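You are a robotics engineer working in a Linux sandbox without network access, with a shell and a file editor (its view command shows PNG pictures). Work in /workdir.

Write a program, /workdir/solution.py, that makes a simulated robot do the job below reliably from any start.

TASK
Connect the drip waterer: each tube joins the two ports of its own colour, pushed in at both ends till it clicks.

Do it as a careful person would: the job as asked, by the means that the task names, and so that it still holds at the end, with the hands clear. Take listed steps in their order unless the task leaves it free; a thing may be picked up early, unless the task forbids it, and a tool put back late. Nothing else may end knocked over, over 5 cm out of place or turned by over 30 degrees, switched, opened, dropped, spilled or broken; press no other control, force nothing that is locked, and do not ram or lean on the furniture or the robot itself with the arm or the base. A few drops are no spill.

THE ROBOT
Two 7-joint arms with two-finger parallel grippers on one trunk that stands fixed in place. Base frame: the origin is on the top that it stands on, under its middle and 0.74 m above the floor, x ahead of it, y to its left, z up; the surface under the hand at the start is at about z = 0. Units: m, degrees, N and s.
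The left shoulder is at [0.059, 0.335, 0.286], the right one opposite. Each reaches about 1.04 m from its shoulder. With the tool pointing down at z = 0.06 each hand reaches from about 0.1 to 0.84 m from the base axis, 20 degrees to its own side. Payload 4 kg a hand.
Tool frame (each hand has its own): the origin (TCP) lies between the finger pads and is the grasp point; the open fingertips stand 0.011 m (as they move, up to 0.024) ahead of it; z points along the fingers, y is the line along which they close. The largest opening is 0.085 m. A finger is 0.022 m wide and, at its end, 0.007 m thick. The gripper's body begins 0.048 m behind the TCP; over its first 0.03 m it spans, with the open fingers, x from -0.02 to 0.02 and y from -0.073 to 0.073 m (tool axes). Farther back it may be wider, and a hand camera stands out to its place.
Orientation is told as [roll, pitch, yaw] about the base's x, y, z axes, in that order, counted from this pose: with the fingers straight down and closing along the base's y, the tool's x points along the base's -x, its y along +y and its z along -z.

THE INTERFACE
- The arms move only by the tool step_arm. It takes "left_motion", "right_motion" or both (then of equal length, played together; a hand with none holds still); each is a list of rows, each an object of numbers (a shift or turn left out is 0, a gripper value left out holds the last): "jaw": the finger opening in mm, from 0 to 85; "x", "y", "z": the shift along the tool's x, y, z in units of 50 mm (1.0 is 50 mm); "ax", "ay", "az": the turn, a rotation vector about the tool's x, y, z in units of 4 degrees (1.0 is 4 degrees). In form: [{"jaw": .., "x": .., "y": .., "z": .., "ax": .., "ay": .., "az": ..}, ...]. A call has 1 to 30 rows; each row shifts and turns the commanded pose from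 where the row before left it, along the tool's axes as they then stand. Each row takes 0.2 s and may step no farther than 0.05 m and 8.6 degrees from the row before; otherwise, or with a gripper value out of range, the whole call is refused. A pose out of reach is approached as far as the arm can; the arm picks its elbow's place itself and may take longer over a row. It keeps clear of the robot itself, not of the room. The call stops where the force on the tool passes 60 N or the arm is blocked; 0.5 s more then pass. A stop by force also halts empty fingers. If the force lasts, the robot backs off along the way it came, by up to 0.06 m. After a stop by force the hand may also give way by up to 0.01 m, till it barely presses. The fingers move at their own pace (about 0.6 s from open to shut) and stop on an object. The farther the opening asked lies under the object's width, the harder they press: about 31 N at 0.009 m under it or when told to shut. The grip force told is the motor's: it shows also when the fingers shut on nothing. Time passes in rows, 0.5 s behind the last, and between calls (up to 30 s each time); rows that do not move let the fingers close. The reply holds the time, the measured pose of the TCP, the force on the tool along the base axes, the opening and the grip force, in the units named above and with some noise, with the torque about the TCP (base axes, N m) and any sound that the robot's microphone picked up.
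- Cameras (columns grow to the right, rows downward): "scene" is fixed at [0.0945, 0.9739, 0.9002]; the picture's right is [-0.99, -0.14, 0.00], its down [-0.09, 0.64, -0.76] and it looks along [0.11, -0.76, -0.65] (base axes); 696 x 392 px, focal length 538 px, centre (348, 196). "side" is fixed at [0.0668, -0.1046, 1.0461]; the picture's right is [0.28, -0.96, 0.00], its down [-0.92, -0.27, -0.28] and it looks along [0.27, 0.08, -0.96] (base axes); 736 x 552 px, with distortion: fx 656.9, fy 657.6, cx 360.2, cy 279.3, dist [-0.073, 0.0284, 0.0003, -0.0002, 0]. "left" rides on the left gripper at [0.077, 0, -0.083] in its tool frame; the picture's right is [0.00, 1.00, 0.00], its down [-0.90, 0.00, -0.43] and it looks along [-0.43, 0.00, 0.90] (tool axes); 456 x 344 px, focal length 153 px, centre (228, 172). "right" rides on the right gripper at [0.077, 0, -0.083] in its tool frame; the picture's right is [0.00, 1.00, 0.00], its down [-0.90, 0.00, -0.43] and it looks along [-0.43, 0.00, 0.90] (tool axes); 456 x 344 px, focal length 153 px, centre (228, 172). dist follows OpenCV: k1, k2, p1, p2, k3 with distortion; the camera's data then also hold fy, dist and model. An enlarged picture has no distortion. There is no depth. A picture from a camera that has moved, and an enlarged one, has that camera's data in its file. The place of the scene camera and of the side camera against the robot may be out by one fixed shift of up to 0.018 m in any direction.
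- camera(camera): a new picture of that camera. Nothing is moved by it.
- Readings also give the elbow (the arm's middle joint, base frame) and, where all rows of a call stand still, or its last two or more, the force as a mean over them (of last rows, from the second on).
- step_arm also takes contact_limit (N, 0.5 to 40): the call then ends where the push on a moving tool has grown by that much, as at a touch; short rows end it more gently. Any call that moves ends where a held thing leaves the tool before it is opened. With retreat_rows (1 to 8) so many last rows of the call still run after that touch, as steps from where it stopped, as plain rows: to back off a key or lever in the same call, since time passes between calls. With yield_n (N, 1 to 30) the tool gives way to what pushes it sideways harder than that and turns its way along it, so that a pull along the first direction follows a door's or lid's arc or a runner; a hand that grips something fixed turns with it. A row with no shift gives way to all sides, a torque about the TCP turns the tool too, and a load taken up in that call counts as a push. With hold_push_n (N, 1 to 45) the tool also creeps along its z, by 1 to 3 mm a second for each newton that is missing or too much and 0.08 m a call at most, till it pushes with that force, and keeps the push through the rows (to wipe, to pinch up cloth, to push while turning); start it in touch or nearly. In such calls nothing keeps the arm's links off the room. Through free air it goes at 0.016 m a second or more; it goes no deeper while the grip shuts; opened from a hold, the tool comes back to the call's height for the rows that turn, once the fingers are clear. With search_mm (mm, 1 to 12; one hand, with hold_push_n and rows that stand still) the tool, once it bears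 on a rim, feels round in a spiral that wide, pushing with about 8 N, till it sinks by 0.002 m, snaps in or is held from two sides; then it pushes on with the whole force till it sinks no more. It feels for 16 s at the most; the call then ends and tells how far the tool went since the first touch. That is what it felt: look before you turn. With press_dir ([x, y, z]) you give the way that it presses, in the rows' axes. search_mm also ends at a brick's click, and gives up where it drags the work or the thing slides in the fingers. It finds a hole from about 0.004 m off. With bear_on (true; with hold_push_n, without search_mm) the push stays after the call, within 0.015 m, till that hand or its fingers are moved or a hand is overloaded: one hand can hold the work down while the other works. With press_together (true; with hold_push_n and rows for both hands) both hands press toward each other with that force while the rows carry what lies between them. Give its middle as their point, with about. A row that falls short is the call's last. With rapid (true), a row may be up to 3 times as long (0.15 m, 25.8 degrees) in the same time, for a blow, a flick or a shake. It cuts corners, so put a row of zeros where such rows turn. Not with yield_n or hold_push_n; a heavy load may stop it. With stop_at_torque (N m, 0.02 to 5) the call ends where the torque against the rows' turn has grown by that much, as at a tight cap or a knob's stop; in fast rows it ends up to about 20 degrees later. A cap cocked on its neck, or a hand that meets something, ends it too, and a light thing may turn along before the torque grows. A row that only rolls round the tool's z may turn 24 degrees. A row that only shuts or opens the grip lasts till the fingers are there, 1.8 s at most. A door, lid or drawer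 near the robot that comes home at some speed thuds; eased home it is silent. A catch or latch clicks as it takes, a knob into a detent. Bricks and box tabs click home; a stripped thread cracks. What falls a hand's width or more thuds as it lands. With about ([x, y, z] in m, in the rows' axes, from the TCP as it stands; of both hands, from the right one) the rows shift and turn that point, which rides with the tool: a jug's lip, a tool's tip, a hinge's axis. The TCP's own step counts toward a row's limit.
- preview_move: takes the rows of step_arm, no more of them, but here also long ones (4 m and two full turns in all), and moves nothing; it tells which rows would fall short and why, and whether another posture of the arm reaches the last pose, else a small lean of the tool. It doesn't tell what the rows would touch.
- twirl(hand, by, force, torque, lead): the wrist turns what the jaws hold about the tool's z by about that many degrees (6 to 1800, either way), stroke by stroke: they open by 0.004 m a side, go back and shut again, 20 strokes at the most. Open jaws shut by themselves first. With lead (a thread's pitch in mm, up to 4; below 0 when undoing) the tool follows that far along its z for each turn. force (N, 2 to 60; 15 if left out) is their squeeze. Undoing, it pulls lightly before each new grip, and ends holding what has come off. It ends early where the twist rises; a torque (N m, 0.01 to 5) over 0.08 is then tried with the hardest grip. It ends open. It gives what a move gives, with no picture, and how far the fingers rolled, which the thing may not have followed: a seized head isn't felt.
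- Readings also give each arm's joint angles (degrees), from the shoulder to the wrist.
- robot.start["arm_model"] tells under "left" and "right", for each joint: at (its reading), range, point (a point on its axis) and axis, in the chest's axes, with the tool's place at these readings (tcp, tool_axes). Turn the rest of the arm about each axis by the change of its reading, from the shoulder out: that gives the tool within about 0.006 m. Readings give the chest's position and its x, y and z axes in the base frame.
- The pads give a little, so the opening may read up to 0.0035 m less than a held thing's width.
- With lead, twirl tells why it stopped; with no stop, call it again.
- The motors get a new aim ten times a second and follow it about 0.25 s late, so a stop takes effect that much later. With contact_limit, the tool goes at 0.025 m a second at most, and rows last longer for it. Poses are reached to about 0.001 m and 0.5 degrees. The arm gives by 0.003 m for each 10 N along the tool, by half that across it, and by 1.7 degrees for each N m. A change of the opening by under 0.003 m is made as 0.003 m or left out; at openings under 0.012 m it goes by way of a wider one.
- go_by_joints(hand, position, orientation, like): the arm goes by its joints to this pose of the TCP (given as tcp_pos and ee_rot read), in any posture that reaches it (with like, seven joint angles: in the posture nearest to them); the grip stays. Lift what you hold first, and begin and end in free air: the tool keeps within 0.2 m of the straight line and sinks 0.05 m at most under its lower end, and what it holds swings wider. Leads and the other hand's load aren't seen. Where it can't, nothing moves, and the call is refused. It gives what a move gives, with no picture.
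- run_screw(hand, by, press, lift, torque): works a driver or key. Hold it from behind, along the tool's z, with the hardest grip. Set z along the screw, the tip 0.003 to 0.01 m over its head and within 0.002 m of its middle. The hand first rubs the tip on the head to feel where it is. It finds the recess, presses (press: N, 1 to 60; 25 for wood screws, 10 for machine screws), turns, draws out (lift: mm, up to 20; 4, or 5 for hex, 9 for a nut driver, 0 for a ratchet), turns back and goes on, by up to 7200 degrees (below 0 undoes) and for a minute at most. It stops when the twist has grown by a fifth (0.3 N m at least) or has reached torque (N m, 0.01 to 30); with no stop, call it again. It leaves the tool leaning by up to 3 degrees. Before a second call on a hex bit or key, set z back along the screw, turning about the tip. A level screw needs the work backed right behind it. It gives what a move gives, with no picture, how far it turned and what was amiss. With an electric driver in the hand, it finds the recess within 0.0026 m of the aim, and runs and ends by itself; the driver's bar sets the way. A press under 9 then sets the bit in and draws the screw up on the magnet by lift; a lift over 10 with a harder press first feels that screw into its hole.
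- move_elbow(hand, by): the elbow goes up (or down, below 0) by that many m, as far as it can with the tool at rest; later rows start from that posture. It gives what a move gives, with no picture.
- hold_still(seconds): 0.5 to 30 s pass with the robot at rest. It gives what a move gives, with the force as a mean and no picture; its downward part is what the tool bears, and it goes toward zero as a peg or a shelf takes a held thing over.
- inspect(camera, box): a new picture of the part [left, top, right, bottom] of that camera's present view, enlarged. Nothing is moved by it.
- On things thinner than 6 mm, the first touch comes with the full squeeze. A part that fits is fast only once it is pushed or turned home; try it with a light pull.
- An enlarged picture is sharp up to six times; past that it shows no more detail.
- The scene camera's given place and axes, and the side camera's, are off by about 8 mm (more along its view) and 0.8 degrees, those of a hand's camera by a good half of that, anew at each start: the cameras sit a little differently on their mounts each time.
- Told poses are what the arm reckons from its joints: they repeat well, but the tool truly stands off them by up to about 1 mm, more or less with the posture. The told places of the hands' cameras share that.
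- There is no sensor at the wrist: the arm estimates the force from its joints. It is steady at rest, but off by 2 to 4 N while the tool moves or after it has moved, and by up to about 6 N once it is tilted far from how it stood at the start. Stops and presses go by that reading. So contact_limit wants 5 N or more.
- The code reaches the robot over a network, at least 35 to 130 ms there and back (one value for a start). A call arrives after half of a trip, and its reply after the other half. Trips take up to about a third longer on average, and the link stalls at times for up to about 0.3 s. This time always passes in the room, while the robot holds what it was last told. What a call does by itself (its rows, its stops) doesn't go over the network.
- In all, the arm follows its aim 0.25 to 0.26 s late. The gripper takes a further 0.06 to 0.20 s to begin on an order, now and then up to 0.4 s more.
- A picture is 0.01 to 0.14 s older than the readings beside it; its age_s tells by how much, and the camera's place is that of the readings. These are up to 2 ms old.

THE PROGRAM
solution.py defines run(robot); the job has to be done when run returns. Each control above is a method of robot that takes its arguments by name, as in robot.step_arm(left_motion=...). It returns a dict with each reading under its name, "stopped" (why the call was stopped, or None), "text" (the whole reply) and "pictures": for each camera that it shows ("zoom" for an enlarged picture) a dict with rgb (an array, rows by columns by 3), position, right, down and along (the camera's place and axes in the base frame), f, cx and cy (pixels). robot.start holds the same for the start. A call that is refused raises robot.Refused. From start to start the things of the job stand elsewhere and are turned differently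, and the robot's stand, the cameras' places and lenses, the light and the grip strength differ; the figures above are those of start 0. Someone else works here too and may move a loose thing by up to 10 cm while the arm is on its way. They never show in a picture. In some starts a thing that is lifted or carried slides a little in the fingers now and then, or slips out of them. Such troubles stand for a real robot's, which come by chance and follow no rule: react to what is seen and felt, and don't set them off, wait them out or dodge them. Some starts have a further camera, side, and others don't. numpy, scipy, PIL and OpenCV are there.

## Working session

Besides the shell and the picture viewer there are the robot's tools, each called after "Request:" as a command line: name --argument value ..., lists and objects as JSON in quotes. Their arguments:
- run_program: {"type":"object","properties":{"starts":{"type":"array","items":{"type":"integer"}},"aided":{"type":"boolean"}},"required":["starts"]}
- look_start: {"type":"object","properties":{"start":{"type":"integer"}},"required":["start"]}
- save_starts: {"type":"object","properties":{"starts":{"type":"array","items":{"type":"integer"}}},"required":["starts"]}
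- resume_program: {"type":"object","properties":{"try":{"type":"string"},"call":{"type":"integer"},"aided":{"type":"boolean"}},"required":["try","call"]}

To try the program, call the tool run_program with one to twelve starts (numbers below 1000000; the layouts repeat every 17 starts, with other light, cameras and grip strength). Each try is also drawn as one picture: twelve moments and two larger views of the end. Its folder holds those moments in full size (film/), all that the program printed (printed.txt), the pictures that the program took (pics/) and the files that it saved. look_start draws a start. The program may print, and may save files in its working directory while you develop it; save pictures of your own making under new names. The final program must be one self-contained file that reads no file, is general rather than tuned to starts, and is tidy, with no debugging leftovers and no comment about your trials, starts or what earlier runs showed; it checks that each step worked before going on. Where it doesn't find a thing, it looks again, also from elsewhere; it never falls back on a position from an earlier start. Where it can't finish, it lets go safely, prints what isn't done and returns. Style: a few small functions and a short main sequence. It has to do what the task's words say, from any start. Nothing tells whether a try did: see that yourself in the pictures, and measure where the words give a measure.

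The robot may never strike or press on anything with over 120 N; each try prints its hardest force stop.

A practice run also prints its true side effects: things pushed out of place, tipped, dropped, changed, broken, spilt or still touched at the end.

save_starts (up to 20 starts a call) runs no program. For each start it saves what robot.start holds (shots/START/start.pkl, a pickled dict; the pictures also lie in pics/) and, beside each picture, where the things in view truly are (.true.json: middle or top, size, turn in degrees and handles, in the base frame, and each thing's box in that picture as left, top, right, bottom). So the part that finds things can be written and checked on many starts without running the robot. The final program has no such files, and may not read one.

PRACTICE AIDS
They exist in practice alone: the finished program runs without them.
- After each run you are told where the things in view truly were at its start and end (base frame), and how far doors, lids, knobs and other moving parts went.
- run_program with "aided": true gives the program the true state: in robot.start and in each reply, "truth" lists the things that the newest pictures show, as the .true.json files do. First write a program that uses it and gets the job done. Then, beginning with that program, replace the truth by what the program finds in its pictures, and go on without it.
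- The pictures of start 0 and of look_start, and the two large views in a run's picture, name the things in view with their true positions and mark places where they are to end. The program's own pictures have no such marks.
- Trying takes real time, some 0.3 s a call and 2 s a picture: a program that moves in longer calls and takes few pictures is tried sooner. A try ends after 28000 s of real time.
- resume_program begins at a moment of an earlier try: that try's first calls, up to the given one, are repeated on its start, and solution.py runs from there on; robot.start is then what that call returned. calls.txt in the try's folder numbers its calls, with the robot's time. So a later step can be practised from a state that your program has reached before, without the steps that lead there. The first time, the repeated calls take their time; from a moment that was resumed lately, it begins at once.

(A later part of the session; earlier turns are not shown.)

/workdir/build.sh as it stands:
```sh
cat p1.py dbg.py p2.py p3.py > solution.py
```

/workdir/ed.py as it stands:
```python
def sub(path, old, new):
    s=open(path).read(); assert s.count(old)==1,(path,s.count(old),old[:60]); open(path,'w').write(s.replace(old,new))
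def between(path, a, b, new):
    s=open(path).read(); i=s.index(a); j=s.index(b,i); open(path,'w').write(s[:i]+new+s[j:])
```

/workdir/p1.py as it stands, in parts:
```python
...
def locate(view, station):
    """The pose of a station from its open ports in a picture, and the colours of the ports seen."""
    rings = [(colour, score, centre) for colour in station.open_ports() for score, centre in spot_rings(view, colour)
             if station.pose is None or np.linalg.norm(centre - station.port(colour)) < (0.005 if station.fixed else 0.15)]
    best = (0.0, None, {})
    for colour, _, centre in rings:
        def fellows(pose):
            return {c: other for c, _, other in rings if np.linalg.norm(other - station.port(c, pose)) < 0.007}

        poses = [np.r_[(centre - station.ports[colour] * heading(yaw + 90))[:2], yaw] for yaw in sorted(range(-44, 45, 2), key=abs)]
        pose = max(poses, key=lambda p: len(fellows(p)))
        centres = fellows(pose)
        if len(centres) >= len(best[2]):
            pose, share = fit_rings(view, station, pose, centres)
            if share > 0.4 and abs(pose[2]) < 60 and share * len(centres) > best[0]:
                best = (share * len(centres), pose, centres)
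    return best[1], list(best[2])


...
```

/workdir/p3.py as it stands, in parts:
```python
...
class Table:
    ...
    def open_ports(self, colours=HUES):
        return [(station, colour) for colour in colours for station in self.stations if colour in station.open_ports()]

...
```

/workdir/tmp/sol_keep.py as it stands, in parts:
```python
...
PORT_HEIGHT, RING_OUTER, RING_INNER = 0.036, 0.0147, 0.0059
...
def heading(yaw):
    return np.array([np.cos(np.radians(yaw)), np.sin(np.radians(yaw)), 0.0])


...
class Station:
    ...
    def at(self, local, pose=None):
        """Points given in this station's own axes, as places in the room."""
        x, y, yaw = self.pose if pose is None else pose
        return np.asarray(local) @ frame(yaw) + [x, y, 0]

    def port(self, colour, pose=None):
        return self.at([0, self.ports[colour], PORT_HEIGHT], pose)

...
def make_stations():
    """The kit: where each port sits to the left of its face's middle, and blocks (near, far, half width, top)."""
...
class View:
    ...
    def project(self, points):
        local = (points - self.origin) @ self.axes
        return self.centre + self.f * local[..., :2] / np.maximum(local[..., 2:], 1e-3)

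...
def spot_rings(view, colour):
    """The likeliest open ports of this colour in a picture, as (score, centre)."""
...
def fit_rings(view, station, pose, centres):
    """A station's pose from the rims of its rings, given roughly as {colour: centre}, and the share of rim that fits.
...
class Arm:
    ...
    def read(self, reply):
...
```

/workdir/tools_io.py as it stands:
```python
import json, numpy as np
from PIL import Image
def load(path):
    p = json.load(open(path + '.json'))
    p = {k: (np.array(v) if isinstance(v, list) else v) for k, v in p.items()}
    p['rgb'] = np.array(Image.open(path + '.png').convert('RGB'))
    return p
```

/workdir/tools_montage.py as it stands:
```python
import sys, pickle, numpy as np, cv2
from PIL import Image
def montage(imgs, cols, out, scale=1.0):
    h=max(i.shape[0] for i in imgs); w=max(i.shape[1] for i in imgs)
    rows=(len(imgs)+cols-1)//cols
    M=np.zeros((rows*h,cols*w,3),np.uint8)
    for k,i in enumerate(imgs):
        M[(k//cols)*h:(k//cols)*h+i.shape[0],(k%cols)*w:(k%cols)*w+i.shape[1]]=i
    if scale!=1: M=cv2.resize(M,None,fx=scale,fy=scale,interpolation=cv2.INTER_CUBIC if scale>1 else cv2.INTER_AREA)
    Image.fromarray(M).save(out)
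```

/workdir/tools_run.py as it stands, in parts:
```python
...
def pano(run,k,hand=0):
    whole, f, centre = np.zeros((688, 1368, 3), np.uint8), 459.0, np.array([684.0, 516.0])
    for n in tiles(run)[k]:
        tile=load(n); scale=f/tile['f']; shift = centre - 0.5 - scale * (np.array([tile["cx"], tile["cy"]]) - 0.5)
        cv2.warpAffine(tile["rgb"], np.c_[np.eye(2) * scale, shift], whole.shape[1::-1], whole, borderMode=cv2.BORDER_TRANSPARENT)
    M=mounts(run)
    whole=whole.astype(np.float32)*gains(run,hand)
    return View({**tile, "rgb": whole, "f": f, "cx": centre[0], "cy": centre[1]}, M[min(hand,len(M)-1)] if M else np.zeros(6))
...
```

```bash
cd /workdir; cat lg.sh; ls runs | tail -15; sh lg.sh 036_start138 all | cut -c1-260 | head -150
```

```text
# compact log of a run: lg.sh <dir> [all]
if [ -z "$2" ]; then grep -v '^ *$' runs/$1/printed.txt | grep -v '^   \(close\|grip\|hold\|socket\|pulled\|mount\)' | grep -v 'pushed.*snap' | cut -c1-230; else grep -v '^ *$' runs/$1/printed.txt | cut -c1-200; fi
033_start108
034_start108
035_start114
036_start104
036_start120
036_start121
036_start126
036_start127
036_start130
036_start131
036_start132
036_start133
036_start134
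036_start135
036_start138
   mount [-0.0035 -0.0011  0.007   0.0035 -0.0031 -0.006   0.4793 -0.0547 -0.1346] 25 0.0001785373053417906
   canister at [ 0.4924  0.1575 -6.8332] was None 
   left planter at [0.4743 0.3162 2.9739] was None 
   right planter at [  0.5653  -0.2322 -13.3935] was None 
   nudge options [(-13, (0.78)), (-9, (0.74)), (-5, (0.73)), (-1, (0.61)), (3, (0.53)), (7, (0.68)), (11, (0.72))]
   nudge from [  0.5653  -0.2322 -13.3935] to [ 0.5567 -0.269   2.6065] [-193.   -7.    0.]
   mount [-0.0046 -0.003  -0.0008 -0.0104 -0.0024  0.0048  0.4803 -0.0551 -0.1067] 25 0.0003870958366081788
   grip 0.0088 [ 0.4 -0.2  0.5] [-1.9 -0.3  4.1]
   slid [1.2337 6.6931 1.0383] [ 0.  10.3  3.2] 0.0091
   slid [2.2337 2.4931 1.0383] [ 3.1 12.6  4.2] 0.0091
   right planter at [ 0.5594 -0.2683  2.8156] was [  0.5653  -0.2322 -13.3935] 
connect green [ 0.4566 -0.2297] to right planter right [-87.  10.   8.]
   close [0.9232 0.2037] 0.7 0.94
   grip 0.0152 [-0.3  0.7 -0.5] [-0.7 -1.3  1.9]
   hold [-0.7 -0.8  1.2 -5.   0.3] 0.86
   hold [-0.2  0.9 -1.3 -4.5 -0.4] 0.86
   socket [0.   0.75 0.  ] 0.85 1.0
   in [-6.5  0.2 -0.5] [-6.4 -0.5  1.1] 
   full [ 1.2  0.1 -0.1] [-10.8  -0.7   0.8]
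   pushed [ 1.   0.1 -0.3] [-6.5 -1.2  0.4] snap
   pulled 0.1 0.8
   no plan for green [ 0.4303 -0.0279] 83 pump left crowded None
   no plan for green [ 0.4303 -0.0279] 83 pump right crowded None
   rest at [ 0.3  -0.16] 143 0.31
shift green [ 0.4303 -0.0279] 83 right [ 0.4218 -0.1124] [-97. -10.   0.] 13 0
   grip 0.0035 [0.8 0.5 0.8] [-0.7 -0.8  1.3]
     > stopped in row 4 (right hand): the force on the tool changed by as much as was a None [ 0.3711 -0.2116  0.0321] [-0.8 -1.8  1.7] 245.1
connect green [ 0.2824 -0.1333] to pump left [120.  16.   0.]
   close [-0.8908  1.7972] -1.1 0.94
   grip 0.0147 [ 0.   0.5 -0.2] [ 1.  -1.8  1.6]
   hold [-0.1 -0.4 -0.1  0.9 -0.2] 0.85
   hold [-0.6 -0.3  0.   0.2  0.2] 0.81
   socket [ 0.    0.25 -0.5 ] 0.92 1.0
   in [-7.5 -0.3  0.1] [-3.5 -0.2  0.3] 
   full [ 0.6 -0.3  0.2] [-10.    1.2   0.1]
   pushed [ 0.5 -0.2 -0. ] [-4.4 -0.4  0.6] snap
   pulled 0.2 2.4
connect blue [0.4185 0.208 ] to left planter left [88. 16. -8.]
   close [-0.0411  0.0954] 0.3 0.95
   grip 0.0152 [ 0.2 -0.2  0.3] [ 2.1 -2.6  1. ]
   hold [-0.3 -0.3 -0.   5.2  0.3] 0.83
   hold [-0.5  0.1 -0.3  4.5 -0.8] 0.77
   socket [ 0.   -0.75 -0.5 ] 0.93 1.0
   in [-7.8 -0.7 -0.1] [-3.9 -3.1 -0.6] 
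   full [ 1.  -0.4  0.1] [-11.1  -3.3  -1. ]
   pushed [ 0.7 -0.4 -0.1] [-3.9 -3.3 -0.1] snap
   pulled 0.1 1.9
   weak survey ['canister', 'right planter', 'left planter', 'pump'] [('blue', ([ 0.4062, -0.161 ]), -93, (0.55)), ('blue', ([ 0.4044, -0.1603]), -86, (0.63)), ('blue', ([ 0.4041, -0.1604]), -86, (0.6
   traced [('blue', ([ 0.4058, -0.1527]), -57)]
   no plan for blue [ 0.4058 -0.1527] -57 pump right crowded None
   no plan for blue [ 0.4058 -0.1527] -57 pump left crowded None
   rest at [ 0.32 -0.12] -57 0.13
shift blue [ 0.4058 -0.1527] -57 right [ 0.4058 -0.1527] [-57.  10.   0.] 22 0.0051
   close [-1.7967 -7.4807] -24.3 0.6
Setback: the coupler does not lie as it seemed to
   weak survey ['canister', 'right planter', 'left planter', 'pump'] [('blue', ([ 0.4073, -0.1617]), -95, (0.53)), ('blue', ([ 0.4055, -0.1612]), -86, (0.6)), ('blue', ([ 0.4056, -0.1613]), -87, (0.6)
   traced [('blue', ([ 0.4067, -0.1542]), -57)]
   no plan for blue [ 0.4067 -0.1542] -57 pump right crowded None
   no plan for blue [ 0.4067 -0.1542] -57 pump left crowded None
   rest at [ 0.32 -0.12] -57 0.13
shift blue [ 0.4067 -0.1542] -57 right [ 0.4067 -0.1542] [-57.   0.   0.] 22 0.0051
   close [-2.4863 -6.1937] -25.0 0.62
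Setback: the coupler does not lie as it seemed to
   weak survey ['canister', 'right planter', 'left planter', 'pump'] [('blue', ([ 0.407 , -0.1619]), -94, (0.53)), ('blue', ([ 0.4056, -0.1613]), -86, (0.62))]
   traced [('blue', ([ 0.4077, -0.1535]), -52)]
   no plan for blue [ 0.4077 -0.1535] -52 pump right crowded None
   no plan for blue [ 0.4077 -0.1535] -52 pump left crowded None
connect white [0.3871 0.0276] to pump right [-89.  16.   0.]
   close [ 0.2312 -0.2096] 0.0 0.98
   grip 0.0147 [ 0.   0.1 -0.4] [-0.5 -0.7  2.6]
   hold [-0.3 -0.5  1.   0.4  0.5] 0.78
   hold [-0.  -0.2 -0.9  1.7  0.3] 0.72
   socket [ 0.    0.25 -0.25] 0.98 1.0
   in [-7.5  0.4  0.1] [-6.9 -2.4  1.4] 
   full [0.2 0.4 0.4] [-14.   -3.8   2.4]
   pushed [0.1 0.4 0.2] [-7.6 -2.5  1.1] snap
   pulled 0.2 0.5
   weak survey ['canister', 'right planter', 'left planter', 'pump'] [('blue', ([ 0.4073, -0.1617]), -94, (0.54)), ('blue', ([ 0.4055, -0.1612]), -86, (0.61)), ('blue', ([ 0.4057, -0.1611]), -86, (0.6
   traced [('blue', ([ 0.4067, -0.1541]), -57)]
   no plan for blue [ 0.4067 -0.1541] -57 pump right crowded None
   no plan for blue [ 0.4067 -0.1541] -57 pump left crowded None
   rest at [ 0.32 -0.1 ] -57 0.14
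shift blue [ 0.4067 -0.1541] -57 left [ 0.3797 -0.0251] [108.   0.   0.] 13 0
     > stopped in row 6 (left hand): the force on the tool changed by as much as was as None [ 0.3804 -0.0251  0.0302] [ 0.6 -1.5  2.5] 575.5
   down [ 0.359  -0.2992  5.3   ] [ 0.7 -1.7  2.3]
Setback: the fingers met something on their way down
   weak survey ['canister', 'right planter', 'left planter', 'pump'] [('blue', ([ 0.4063, -0.1608]), -94, (0.54)), ('blue', ([ 0.4046, -0.1606]), -87, (0.61))]
   traced [('blue', ([ 0.4059, -0.1525]), -57)]
   no plan for blue [ 0.4059 -0.1525] -57 pump right crowded None
   no plan for blue [ 0.4059 -0.1525] -57 pump left crowded None
   rest at [ 0.32 -0.1 ] -57 0.14
shift blue [ 0.4059 -0.1525] -57 left [ 0.3749 -0.014 ] [108.   0.   0.] 13 0
   grip 0.0045 [-0.7 -0.   0. ] [ 2.9 -0.9  1.4]
   no plan for white [0.3761 0.239 ] 77 canister left crowded None
   no plan for white [0.3761 0.239 ] 77 canister right crowded None
   rest at [0.36 0.18] 77 0.12
shift white [0.3761 0.239 ] 77 left [0.3761 0.239 ] [77.  0.  0.] 22 0.0051
   close [-0.8696  0.3325] 2.1 0.97
   grip 0.0147 [ 0.8 -0.   0.5] [ 1.7 -2.8  2.3]
connect white [0.36 0.18] to canister left [77. 28.  0.] regrip
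   caged 6.5 -0.4 -10 0.77
   grip 0.0152 [ 0.2 -0.  -0.3] [ 2.3 -1.9  1.9]
   hold [  7.8   0.3  -1.1  24.7 -10.6] 0.45
   again 21.6 0.45
   grip 0.0125 [-0.3  0.  -0.7] [ 1.1 -1.2  2.1]
   trouble: the fingers shut to 12.5 mm
   rest at [0.34 0.16] 77 0.08
Setback: it slipped out of the fingers
   no plan for white [0.3293 0.2075] 76 canister left crowded None
   no plan for white [0.3293 0.2075] 76 canister right crowded None
   rest at [0.34 0.16] 76 0.09
shift white [0.3293 0.2075] 76 left [0.3293 0.2075] [76.  0.  0.] 22 0.0051
   close [-1.2238 -0.2745] 1.9 0.93
     > stopped in row 5 (left hand): the force on the tool changed by as much as was as None [0.3278 0.2045 0.0338] [ 1.1 -1.9  4.3] 732.8
   down [-0.0299 -0.5279  3.6   ] [ 1.4 -2.4  4.9]
Setback: the fingers met something on their way down
   no plan for white [0.3316 0.2053] 76 canister right crowded None
   no plan for white [0.3316 0.2053] 76 canister left crowded None
   rest at [0.38 0.16] 16 0.19
shift white [0.3316 0.2053] 76 left [0.3316 0.2053] [76. 10.  0.] 22 0.0051
   close [-0.9467 -0.7402] -0.2 0.94
   grip 0.0147 [ 0.6 -0.4  0.6] [ 1.4 -2.   2.3]
connect white [0.38 0.16] to canister left [16. 28.  8.] regrip
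     > stopped in row 1 (left hand): the force on the tool changed by as much as was as None [0.3752 0.159  0.0309] [ 1.2 -2.1 -0.1] 786.6
   caged 4.5 1.0 11 0.77
   grip 0.016 [0.1 0.2 0.1] [0.4 0.2 1.2]
   hold [  1.2   0.2   1.3 -25.5   1.4] 0.57
   again 3.3 0.57
   grip 0.016 [-0.1  0.4  0.1] [-0.5  0.2  0.4]
   hold [  1.2   0.1   1.1 -25.6   1.3] 0.59
   hold [ -0.3  -0.5  -0.2 -25.4  -0. ] 0.5
   socket [ 0.   -0.5  -0.25] 0.93 1.0
     > stopped in row 9 (left hand): the force on the tool changed by as much as was as None [0.4563 0.1532 0.056 ] [-1.  -3.9 -0.3] 813.7
   in [-8.1 -1.3 -0.1] [-1.  -3.9 -0.3] 
   full [-5.2 -1.4  1.1] [-20.7  -1.4  -0.5]
   pushed [-5.7 -1.3  0.9] [-3.1 -2.8  0.5] None
   pulled 2.4 1.1
   hold [-0.6  2.  -0.9  4.2  0.6] 0.53
   socket [ 0.   -0.25 -0.25] 0.91 1.0
   in [-7.3 -1.1 -0.1] [-6.8 -2.3  1.9] 
   full [ 0.5 -1.2  1.4] [-14.2  -0.8   0.6]
   pushed [ 0.3 -1.1  1.1] [-5.5 -2.   0.8] snap
   pulled 0.1 0.4
   no plan for blue [ 0.3578 -0.0927] -61 pump left crowded None
   no plan for blue [ 0.3578 -0.0927] -61 pump right crowded None
   rest at [0.34 0.  ] -31 0.13
shift blue [ 0.3578 -0.0927] -61 left [ 0.3578 -0.0927] [119.   0.   0.] 22 0.0051
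   close [-0.2831  0.8707] 1.6 0.92
   grip 0.016 [-0.3 -0.   0.1] [ 0.8 -2.1  2.2]
connect blue [0.3404 0.0018] to pump left [-29.  22.   0.]
```

```bash
cd /workdir; cat tools_run.py; cat t_pics.py; cat mont.py; cat t_veil.py
```

```text
import sys,re,glob,json
exec(open('/workdir/solution.py').read())
from tools_io import load
def tiles(run):
    F=[f[:-5] for f in sorted(glob.glob(run+'/pics/*_zoom.json'),key=lambda f:int(f.split('/')[-1].split('_')[0]))]
    J=[json.load(open(f+'.json')) for f in F]
    K=[f for f,j in zip(F,J) if j['position'][2]>0.4]
    return [K[i:i+6] for i in range(0,len(K),6)]
def mounts(run):
    return [np.array(m.split()[:6],float) for m in re.findall(r'mount \[(.*?)\]',open(run+'/printed.txt').read())]
def gains(run,hand):
    f=glob.glob(run+'/pics/000_%s.png'%['left','right'][hand])
    return white_balance(load(f[0][:-4])['rgb']) if f else np.ones(3,np.float32)
def pano(run,k,hand=0):
    whole, f, centre = np.zeros((688, 1368, 3), np.uint8), 459.0, np.array([684.0, 516.0])
    for n in tiles(run)[k]:
        tile=load(n); scale=f/tile['f']; shift = centre - 0.5 - scale * (np.array([tile["cx"], tile["cy"]]) - 0.5)
        cv2.warpAffine(tile["rgb"], np.c_[np.eye(2) * scale, shift], whole.shape[1::-1], whole, borderMode=cv2.BORDER_TRANSPARENT)
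    M=mounts(run)
    whole=whole.astype(np.float32)*gains(run,hand)
    return View({**tile, "rgb": whole, "f": f, "cx": centre[0], "cy": centre[1]}, M[min(hand,len(M)-1)] if M else np.zeros(6))
def top(view,res=0.0015,z=0.005):
    g=lattice(np.arange(0.68,0.08,-res),np.arange(0.48,-0.48,-res),[z]); n=len(np.arange(0.68,0.08,-res))
    return view.sample(view.rgb,g).reshape(n,-1,3).clip(0,255).astype(np.uint8)
if __name__=='__main__':
    run=sys.argv[1]; T=tiles(run); ks=[int(k) for k in sys.argv[3:]] or range(len(T)); cols=int(sys.argv[2]); L=[]
    for k in ks:
        im=top(pano(run,k),0.96*cols/1280).copy(); im=(255*(im/255)**0.75).astype(np.uint8); cv2.putText(im,f"{k%len(T)}:{T[k][0].split('/')[-1][:-5]}",(3,16),0,0.5,(255,255,0),1); L.append(im)
    while len(L)%cols: L.append(L[0]*0)
    cv2.imwrite('/workdir/tmp/a.png',np.vstack([np.hstack(L[i:i+cols]) for i in range(0,len(L),cols)])[...,::-1])
# list zoom pictures taken low, with camera height: t_pics.py run
import sys,glob,json
for f in sorted(glob.glob(f'runs/{sys.argv[1]}/pics/*_zoom.json'),key=lambda f:int(f.split('/')[-1].split('_')[0])):
    j=json.load(open(f)); n=int(f.split('/')[-1].split('_')[0])
    if j['position'][2]<0.3 and int(sys.argv[2])<=n<=int(sys.argv[3]): print(n,'(%.2f %.2f %.2f)'%tuple(j['position']),end='  ')
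import sys, glob
from tools_montage import *
d, cols, scale = sys.argv[1], int(sys.argv[2]), float(sys.argv[3])
L=[]
for n in sys.argv[4:]:
    f=[g for g in sorted(glob.glob(f'{d}/pics/{int(n):03d}_*.png'))][0]
    i=np.array(Image.open(f).convert('RGB')); cv2.putText(i,n,(5,20),0,0.6,(255,255,0),2); L.append(i)
montage(L,cols,'tmp/a.png',scale)
# fits of the loose couplers in surveys of a run: t_veil.py run colour k...
from tools_run import *
from tools_montage import montage
run='runs/'+sys.argv[1]; colour=sys.argv[2]; L=[]
t=open(run+'/printed.txt').read(); S=make_stations()
S[0].pose=np.array(re.findall(r'mount \[(.*?)\]',t)[0].split()[6:9],float)
for st in S[1:]: st.pose=np.array(re.findall(st.name+r' at \[(.*?)\]',t)[-1].split(),float)
for k in map(int,sys.argv[3:]):
    v=pano(run,k,1)
    for st in S: st.joined=set(st.ports); v.blank(st)
    F=spot_couplers(v.mended(),colour); print(k,[(e.centre[:2].round(3).tolist(),round(e.yaw),round(m,2)) for e,m in F if m>0.45])
    if F:
        im=v.rgb.clip(0,255).astype(np.uint8); im=cv2.resize(im,None,fx=3,fy=3,interpolation=cv2.INTER_CUBIC); e=F[0][0]
        for part in BODY,BOOT,STEM: cv2.polylines(im,[cv2.convexHull((v.project(e.centre+part@frame(e.yaw))*3).astype(np.int32))],True,(255,0,255),1)
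        c=(v.project(e.centre)*3).astype(int); L.append(cv2.getRectSubPix(im,(300,220),(float(c[0]),float(c[1]))))
montage(L,4,'tmp/a.png',1.0)
```

```bash
cd /workdir; python tools_run.py runs/036_start138 2 4 5 7 9; python t_pics.py 036_start138 0 2000 | head -c 1500; grep -c . runs/036_start138/calls.txt; for d in runs/036_*; do echo $d $(grep -c '^\(connect\|shift\|reseat\|   nudge from\)' $d/printed.txt) $(tail -1 $d/calls.txt | cut -c1-60); done
```

```text
21 (0.27 -0.05 0.24)  24 (0.30 0.05 0.21)  28 (0.34 -0.05 0.24)  32 (0.30 -0.15 0.21)  35 (0.29 -0.05 0.13)  62 (0.26 -0.06 0.24)  66 (0.30 0.05 0.21)  70 (0.33 -0.05 0.24)  74 (0.30 -0.16 0.21)  78 (0.29 -0.05 0.13)  126 (0.44 -0.14 0.16)  134 (0.44 -0.13 0.10)  142 (0.43 -0.29 0.12)  143 (0.43 -0.29 0.12)  172 (0.43 -0.06 0.19)  210 (0.33 -0.22 0.15)  218 (0.33 -0.22 0.09)  226 (0.34 -0.09 0.11)  227 (0.34 -0.09 0.11)  255 (0.40 0.11 0.15)  262 (0.40 0.10 0.09)  269 (0.33 0.26 0.11)  270 (0.33 0.26 0.11)  320 (0.36 -0.07 0.17)  357 (0.37 -0.09 0.18)  395 (0.39 0.13 0.15)  402 (0.39 0.13 0.09)  409 (0.34 0.02 0.11)  410 (0.34 0.02 0.11)  457 (0.40 -0.10 0.17)  502 (0.40 -0.09 0.17)  533 (0.36 0.16 0.18)  547 (0.34 0.11 0.11)  552 (0.34 0.07 0.06)  578 (0.31 0.13 0.18)  603 (0.31 0.11 0.16)  617 (0.29 0.13 0.10)  622 (0.27 0.12 0.07)  628 (0.27 0.12 0.07)  633 (0.33 0.16 0.09)  634 (0.33 0.16 0.09)  642 (0.35 0.16 0.09)  646 (0.33 0.16 0.09)  647 (0.33 0.16 0.09)  675 (0.39 -0.16 0.18)  704 (0.24 0.06 0.14)  711 (0.24 0.06 0.08)  717 (0.33 -0.02 0.10)  718 (0.33 -0.02 0.10)  745 (0.37 -0.16 0.15)  752 (0.37 -0.16 0.09)  759 (0.34 -0.13 0.11)  760 (0.34 -0.13 0.11)  789 (0.34 -0.25 0.14)  796 (0.34 -0.25 0.08)  803 (0.41 -0.23 0.11)  804 (0.41 -0.23 0.11)  830 (0.25 -0.03 0.13)  837 (0.25 -0.03 0.07)  845 (0.32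 -0.06 0.09)  846 (0.32 -0.06 0.09)  876 (0.32 0.29 0.15)  884 (0.32 0.29 0.09)  890 (0.33 0.35 0.11)  891 (0.33 0.35 0.11)  857
runs/036_start104 16 673 979.6 s go_by_joints
runs/036_start120 11 519 724.7 s go_by_joints
runs/036_start121 17 682 1017.1 s go_by_joints
runs/036_start126 13 599 899.6 s go_by_joints
runs/036_start127 13 586 856.5 s go_by_joints
runs/036_start130 13 592 865.1 s go_by_joints
runs/036_start131 14 642 929.4 s go_by_joints
runs/036_start132 10 497 704.0 s go_by_joints
runs/036_start133 11 530 784.7 s go_by_joints
runs/036_start134 14 601 881.4 s go_by_joints
runs/036_start135 16 760 1071.3 s go_by_joints
runs/036_start138 21 857 1194.8 s go_by_joints
```

View /workdir/tmp/a.png

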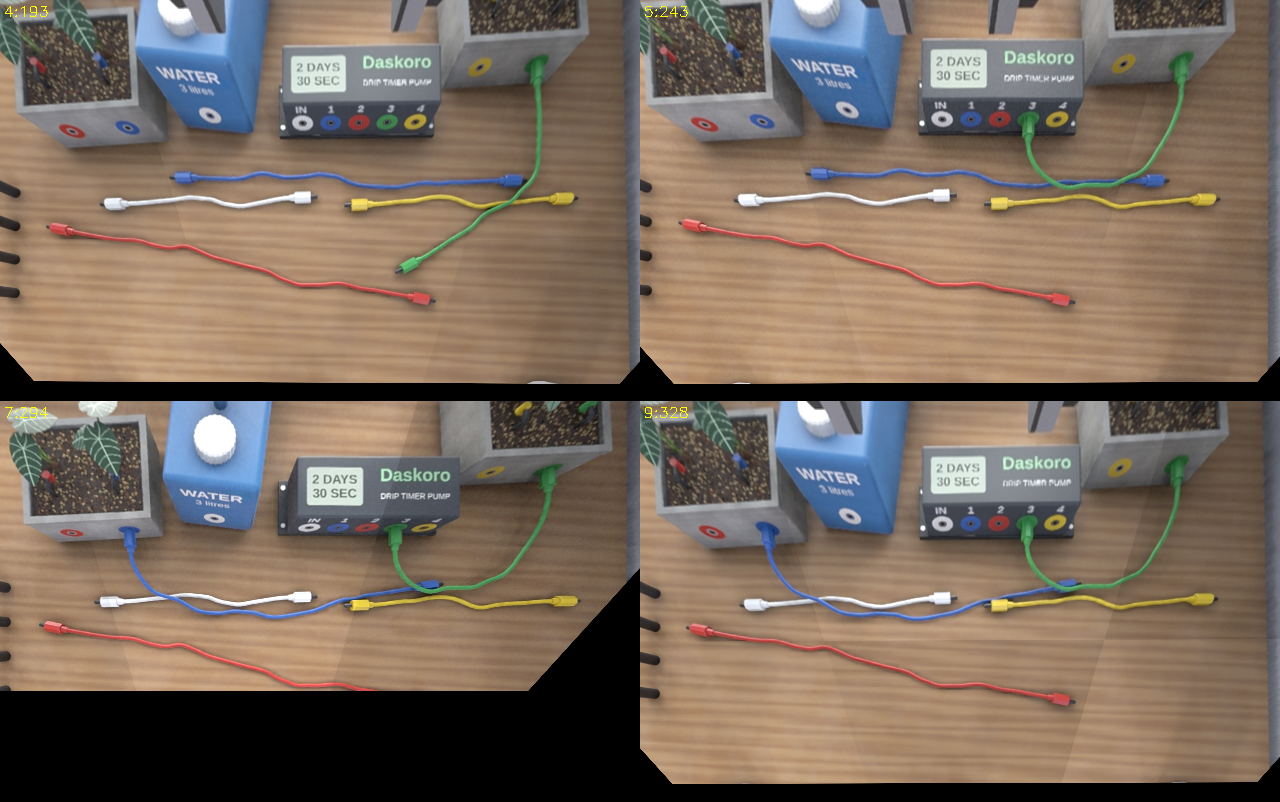

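```bash
cd /workdir; grep -l SOMEONE runs/*/printed.txt | head -20; grep -h SOMEONE runs/02[5-9]*/printed.txt runs/03*/printed.txt | head; echo; cat runs/02[5-9]*/printed.txt runs/03*/printed.txt | grep '^Setback\|^The ' | sed 's/[0-9.]\+ mm/N mm/; s/white\|blue\|red\|green\|yellow/C/' | cut -c1-100 | sort | uniq -c | sort -rn; echo; sh lg.sh 036_start135 | sed -n 1,200p | cut -c1-200
```

```text
runs/018_start75/printed.txt
runs/021_start88/printed.txt

     14 Setback: the fingers met something on their way down
     13 Setback: the coupler does not lie as it seemed to
      7 Setback: the C coupler did not click home
      4 Setback: the coupler has got away from between the fingers
      3 Setback: the coupler sits askew in the fingers
      3 Setback: it slipped out of the fingers
      2 Setback: the right arm found no way: it found no way there; nothing moved
      1 The C tube has come out of the right planter.
      1 The C tube has come out of the pump.
      1 Setback: the tube is caught or has slipped out
      1 Setback: the left planter did not come along
      1 Setback: the fingers met something as they shut
      1 Setback: the C coupler slipped out of the fingers

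   canister at [ 0.4409  0.1492 -3.9248] was None 
   left planter at [ 0.5804  0.295  23.2964] was None 
   right planter at [ 0.5934 -0.1729  6.0486] was None 
   nudge options [(23, (1.21)), (19, (0.83)), (15, (0.57)), (11, (0.94)), (7, (0.83)), (3, (0.63)), (-1, (0.67))]
   nudge from [ 0.5804  0.295  23.2964] to [ 0.5774  0.3456 15.2964] [23.  7.  0.]
     > stopped in row 18 (left hand): the held thing left the tool; the commanded pose  None [0.5758 0.4232 0.0937] [-2.1 -2.3  0.3] 85.0
Setback: the left planter did not come along
   left planter at [ 0.5726  0.3261 12.5151] was [ 0.5804  0.295  23.2964] 
   nudge options [(6, (inf)), (10, (inf)), (14, (inf)), (18, (1.38)), (22, (1.02)), (26, (1.0)), (30, (0.96))]
   nudge from [ 0.5934 -0.1729  6.0486] to [ 0.5945 -0.2399 30.0486] [-174.   -7.    0.]
   slid [-1.3847 12.939   0.7383] [-0.8 14.5  4.1] 0.0104
   slid [0.2153 7.839  0.6383] [-0.9 22.5  3.8] 0.01
   right planter at [ 0.5973 -0.2313 27.3454] was [ 0.5934 -0.1729  6.0486] 
connect yellow [ 0.4262 -0.299 ] to right planter right [-95.  16.   0.]
   in [-6.  -0.3 -1. ] [-2.  -2.4 -0.9] 
   full [ 2.1 -0.3 -0.9] [-5.1 -2.3 -3.5]
connect yellow [ 0.4426 -0.0224] to pump left [74. 28. -8.]
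   in [-7.4 -1.5  0.4] [-6.  -0.4  0.2] 
   full [-0.8 -0.8  1. ] [-12.3   0.9   0. ]
   right planter at [  0.6383  -0.2329 -26.6711] was [ 0.5973 -0.2313 27.3454] 
connect white [0.3098 0.2365] to canister left [69. 28.  0.]
   in [-7.2 -0.5 -0.1] [-6.2  0.   1.5] 
   full [ 0.6 -0.6  0.4] [-12.6  -0.9  -2.9]
   right planter at [  0.6228  -0.2234 -13.1934] was [  0.6383  -0.2329 -26.6711] 
connect white [0.1929 0.0119] to pump right [-133.   22.    0.]
   in [-6.9 -0.  -0.2] [-3.2  0.2  1.1] 
   full [ 1.1  0.2 -0. ] [-6.9  0.7 -2.3]
   right planter at [ 0.5985 -0.2302 25.7401] was [  0.6228  -0.2234 -13.1934] 
connect blue [ 0.2709 -0.2625] to pump right [-97.  28.   0.]
   in [-6.5  0.3 -0.2] [-1.6  1.1  1.8] 
   full [0.4 0.4 0.5] [-7.8  2.  -3.3]
   right planter at [ 0.5969 -0.2314 27.7511] was [ 0.5985 -0.2302 25.7401] 
connect blue [0.2463 0.1902] to left planter left [174.  28.   0.]
   route 3 0.02
   in [-7.2 -0.1  0.7] [-5.3 -2.7  0.5] 
   full [-1.9 -0.8  1.3] [-16.5  -3.   -1.6]
   pushed [-2.1 -0.9  0.8] [-7.8 -3.5 -0.8] None
     > stopped in row 8 (left hand): the force on the tool changed by as much as was as None [0.5453 0.2825 0.0551] [-2.2 -0.1  0.1] 580.7
   in [-9.9  0.1  0.9] [-2.2 -0.1  0.1] RIM
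   pushed [-3.5  0.4  1.8] [-0.7 -2.6 -1.1] None
   trouble: the blue coupler did not click home
   rest at [0.4  0.26] 43 0.27
   route 3 0.02
Setback: the blue coupler did not click home
   right planter at [  0.6351  -0.2318 -21.4147] was [ 0.5969 -0.2314 27.7511] 
connect blue [0.4291 0.3382] to left planter left [68. 16.  0.]
   in [-7.2 -0.4 -0. ] [-5.4 -2.9  1.2] 
   full [ 0.6 -0.3  0.2] [-14.   -4.6   2.2]
   right planter at [  0.6352  -0.2307 -23.3627] was [  0.6351  -0.2318 -21.4147] 
connect green [ 0.3344 -0.0693] to pump left [103.  16.   0.]
   in [-7.2 -0.2  0.2] [-6.  -0.8  1.4] 
   full [0.8 0.1 0.5] [-13.   -0.2  -0.8]
The yellow tube has come out of the right planter.
   weak survey ['left planter', 'pump'] [('yellow', ([ 0.5836, -0.2274]), 15, (0.73)), ('yellow', ([ 0.4373, -0.1557]), 30, (0.59)), ('yellow', ([ 0.5494, -0.2448]), 11, (0.56)), ('yellow', ([ 0.5316,
   traced []
connect yellow [ 0.5836 -0.2274] to right planter right [15. 10.  0.]
     fly right [ 0.5804 -0.2283  0.21   14.9493 10.      0.    ] strain 1.35 [ -9.  31. -30.  88.  19.  55. 169.]
Setback: the coupler does not lie as it seemed to
     fly right [ 0.5769 -0.2294  0.21   14.9493 10.      0.    ] strain 1.36 [ -9.  31. -30.  89.  19.  55. 169.]
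   right planter at [ 0.6265 -0.2315 -9.8995] was [  0.6352  -0.2307 -23.3627] 
   no plan for yellow [ 0.5794 -0.2276] 179 right planter right crowded None
   no plan for yellow [ 0.5794 -0.2276] 179 right planter left crowded None
   rest at [ 0.4  -0.24] 179 0.27
shift yellow [ 0.5794 -0.2276] 179 right [ 0.5794 -0.2276] [-1.  0.  0.] 22 0.0051
Setback: the coupler does not lie as it seemed to
   right planter at [ 0.5968 -0.2306 27.4427] was [ 0.6265 -0.2315 -9.8995] 
   no plan for yellow [ 0.5816 -0.2285] 20 right planter right crowded None
   no plan for yellow [ 0.5816 -0.2285] 20 right planter left crowded None
connect green [ 0.3923 -0.3884] to right planter right [-72.  22.   0.]
   in [-6.3 -0.4 -0.6] [-1.3 -2.   0.8] 
   full [ 1.  -0.3 -0.4] [-3.4 -4.4 -4.7]
   weak survey ['left planter', 'pump'] [('yellow', ([ 0.5698, -0.2266]), 28, (0.62)), ('yellow', ([ 0.4425, -0.1483]), 32, (0.62)), ('yellow', ([ 0.442 , -0.1487]), 32, (0.62)), ('yellow', ([ 0.5461,
   traced []
reseat yellow right planter right 16
     > None pop [ 0.538  -0.2128  0.0584] [ 1.7 -1.4 -0.2] 911.2
   in [-6.1 -0.  -0.1] [-3.  -1.6  0.8] 
   full [ 0.7 -0.3  0.4] [-9.4 -4.5  0.8]
connect red [ 0.194 -0.201] to pump right [-99.  28.   0.]
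   in [-7.   0.1 -0.3] [-3.   0.3  1.3] 
   full [1.  0.  0.2] [-8.   0.  -2.2]
connect red [0.2683 0.3442] to left planter left [86. 28.  8.]
   in [-7.  0. -0.] [-7.  -2.   1.7] 
   full [1.6 0.  0.8] [-10.2  -2.8  -1.2]
Every tube has clicked home at both ends.
```

```bash
cd /workdir; cat > t_flip.py <<'EOF'
# single-ring fits of a planter in the surveys of a run
from tools_run import *
from tools_montage import montage
run='runs/'+sys.argv[1]; S=make_stations(); st=S[int(sys.argv[2])]; truth=np.array(sys.argv[3].split(','),float); st.joined={sys.argv[4]}
L=[]
for k in map(int,sys.argv[5:]):
    out=[]
    for hand in (0,1):
        v=pano(run,k,hand); st.pose=truth.copy()
        c=st.open_ports()[0]; R=[r for r in spot_rings(v,c) if np.linalg.norm(r[1]-st.port(c))<0.03]
        if not R: out.append('none'); continue
        centre=R[0][1]
        for yaw in (0,truth[2]):
            pose,share=fit_rings(v,st,np.r_[(centre-st.ports[c]*heading(yaw+90))[:2],yaw],{c:centre})
            out.append((round(yaw),round(pose[2],1),round(share,2)))
    print(k,v.origin.round(2),out)
    im=cv2.resize(v.rgb.clip(0,255).astype(np.uint8),None,fx=3,fy=3,interpolation=cv2.INTER_CUBIC); p=(v.project(st.at([0,0,PORT_HEIGHT]))*3)
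    L.append(cv2.getRectSubPix(im,(320,240),(float(p[0]),float(p[1]))))
montage(L,4,'tmp/a.png',1.0)
EOF
python t_flip.py 036_start135 3 0.597,-0.2313,27.4 yellow 4 5 6 7 8 9 10 11 12 13 14 15
```

```text
4 [0.19 0.   0.44] [(0, np.float64(-19.2), np.float64(0.34)), (27, np.float64(27.1), np.float64(0.75)), (0, np.float64(25.7), np.float64(0.66)), (27, np.float64(26.9), np.float64(0.74))]
5 [0.19 0.   0.44] [(0, np.float64(-17.4), np.float64(0.45)), (27, np.float64(26.4), np.float64(0.7)), (0, np.float64(-9.9), np.float64(0.41)), (27, np.float64(25.6), np.float64(0.66))]
6 [0.19 0.   0.44] [(0, np.float64(-13.4), np.float64(0.55)), (27, np.float64(26.6), np.float64(0.74)), (0, np.float64(-13.9), np.float64(0.44)), (27, np.float64(26.0), np.float64(0.68))]
7 [0.19 0.   0.44] [(0, np.float64(-43.1), np.float64(0.34)), (27, np.float64(27.6), np.float64(0.76)), (0, np.float64(-41.1), np.float64(0.39)), (27, np.float64(27.2), np.float64(0.72))]
8 [0.19 0.   0.44] [(0, np.float64(-28.6), np.float64(0.38)), (27, np.float64(28.4), np.float64(0.7)), (0, np.float64(27.8), np.float64(0.66)), (27, np.float64(27.9), np.float64(0.67))]
9 [0.19 0.   0.44] [(0, np.float64(-21.2), np.float64(0.45)), (27, np.float64(26.6), np.float64(0.66)), (0, np.float64(-14.7), np.float64(0.34)), (27, np.float64(26.0), np.float64(0.64))]
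10 [0.19 0.   0.44] [(0, np.float64(-24.2), np.float64(0.44)), (27, np.float64(27.3), np.float64(0.7)), (0, np.float64(-17.8), np.float64(0.32)), (27, np.float64(27.1), np.float64(0.62))]
11 [0.19 0.   0.44] [(0, np.float64(-29.4), np.float64(0.41)), (27, np.float64(27.5), np.float64(0.68)), (0, np.float64(-6.9), np.float64(0.31)), (27, np.float64(26.9), np.float64(0.6))]
12 [0.33 0.14 0.44] ['none', 'none']
13 [ 0.33 -0.14  0.44] [(0, np.float64(17.3), np.float64(0.4)), (27, np.float64(27.2), np.float64(0.81)), (0, np.float64(-7.5), np.float64(0.42)), (27, np.float64(26.8), np.float64(0.77))]
14 [0.19 0.   0.44] [(0, np.float64(-5.8), np.float64(0.47)), (27, np.float64(26.9), np.float64(0.78)), (0, np.float64(-12.8), np.float64(0.38)), (27, np.float64(26.4), np.float64(0.74))]
15 [0.33 0.14 0.44] ['none', 'none']
```

View /workdir/tmp/a.png

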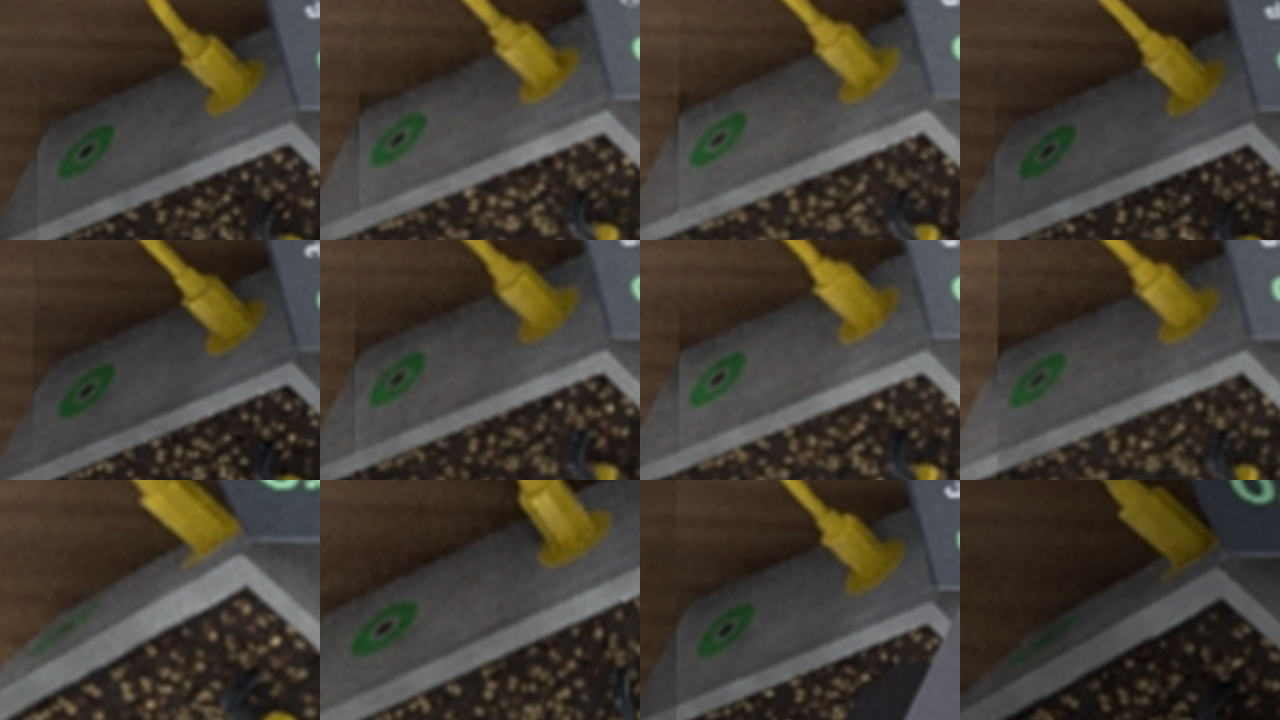

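```bash
cd /workdir; cat > t_jump.py <<'EOF'
import re,glob,sys,numpy as np
for d in sorted(glob.glob('runs/0*')):
    if int(d[5:8])<int(sys.argv[1]): continue
    try: L=open(d+'/printed.txt').read().split('\n')
    except: continue
    last=''
    for l in L:
        m=re.search(r'(\w+ ?\w*) at \[(.*?)\] was \[(.*?)\]',l)
        if m:
            a,b=(np.array(m.group(i).split(),float) for i in (2,3))
            if abs(a[2]-b[2])>4 and not any(w in last for w in ('slid','come along')): print(d,m.group(1),a,b)
        if l.strip(): last=l
EOF
python t_jump.py 25
cat > tmp/e1.py <<'EOF'
from ed import *
sub('p1.py','''    for colour, _, centre in rings:
        def fellows(pose):
            return {c: other for c, _, other in rings if np.linalg.norm(other - station.port(c, pose)) < 0.007}

        poses = [np.r_[(centre - station.ports[colour] * heading(yaw + 90))[:2], yaw] for yaw in sorted(range(-44, 45, 2), key=abs)]
        pose = max(poses, key=lambda p: len(fellows(p)))
        centres = fellows(pose)
        if len(centres) >= len(best[2]):
''','''    for (colour, centre), guess in itertools.product(rings, (0, -15, 15, -30, 30)):
        yaws = sorted(range(-44, 45, 2), key=lambda yaw: abs(yaw - guess))
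        pose = max((np.r_[(centre - station.ports[colour] * heading(yaw + 90))[:2], yaw] for yaw in yaws), key=lambda p: len(fellows(p)))
        centres = fellows(pose)
        if len(centres) >= len(best[2]) and (guess == 0 or len(centres) == 1):
''')
sub('p1.py','''    """The pose of a station from its open ports in a picture, and the colours of the ports seen."""
    rings = [(colour, score, centre) for colour in station.open_ports() for score, centre in spot_rings(view, colour)
''','''    """The pose of a station from its open ports in a picture, and the colours of the ports seen. A lone ring is tried at several turns."""
    def fellows(pose):
        return {colour: centre for colour, centre in rings if np.linalg.norm(centre - station.port(colour, pose)) < 0.007}

    rings = [(colour, centre) for colour in station.open_ports() for _, centre in spot_rings(view, colour)
''')
EOF
cp tmp/e1.py e1_tmp.py; python e1_tmp.py; rm e1_tmp.py; sh build.sh; grep -n "spot_rings" p1.py p3.py; cat t_yaw.py | head -40
```

```text
runs/036_start135 right planter [  0.6383  -0.2329 -26.6711] [ 0.5973 -0.2313 27.3454]
runs/036_start135 right planter [  0.6228  -0.2234 -13.1934] [  0.6383  -0.2329 -26.6711]
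runs/036_start135 right planter [ 0.5985 -0.2302 25.7401] [  0.6228  -0.2234 -13.1934]
runs/036_start135 right planter [  0.6351  -0.2318 -21.4147] [ 0.5969 -0.2314 27.7511]
runs/036_start135 right planter [ 0.6265 -0.2315 -9.8995] [  0.6352  -0.2307 -23.3627]
runs/036_start135 right planter [ 0.5968 -0.2306 27.4427] [ 0.6265 -0.2315 -9.8995]
p1.py:212:def spot_rings(view, colour):
p1.py:278:    rings = [(colour, centre) for colour in station.open_ports() for _, centre in spot_rings(view, colour)
p1.py:299:    return plug_cover(view, station, colour) < 0.35 and any(np.linalg.norm(c - station.port(colour)) < 0.025 for _, c in spot_rings(view, colour))
p1.py:310:            for centre in [c for _, c in spot_rings(view, colour) if np.linalg.norm(c - pump.port(colour)) < 0.03][:1]:
from tools_run import *
E=[]
for run in sorted(glob.glob('runs/02[15]_*')):
    t=open(run+'/printed.txt').read()
    if 'nudge from' in t: continue
    v=pano(run,0,0); S=make_stations()[1:]
    for st in S: st.pose=locate(v,st)[0]
    for k in range(1,len(tiles(run))):
        v=pano(run,k,0)
        for st in S:
            if st.pose is None: continue
            for c in st.ports:
                for _,centre in spot_rings(v,c):
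                    if np.linalg.norm(centre-st.port(c))<0.02:
                        p,share=fit_rings(v,st,np.r_[(centre-st.ports[c]*heading(90))[:2],0],{c:centre})
                        E.append((S.index(st),share,p[2]-st.pose[2],np.linalg.norm(st.port(c,p)-st.port(c))*1000))
                        if abs(E[-1][2])>2 and share>0.4: print(run[5:],k,st.name,c,np.round(E[-1][1:],2),v.origin[:2].round(2))
E=np.array(E); np.save('tmp/E.npy',E)
for lo,hi in ((0.4,0.6),(0.6,0.75),(0.75,0.9),(0.9,1.01)):
    m=(E[:,1]>=lo)&(E[:,1]<hi); print(lo,hi,m.sum(),np.percentile(np.abs(E[m,2]),[50,90,99,100]) if m.any() else '')
```

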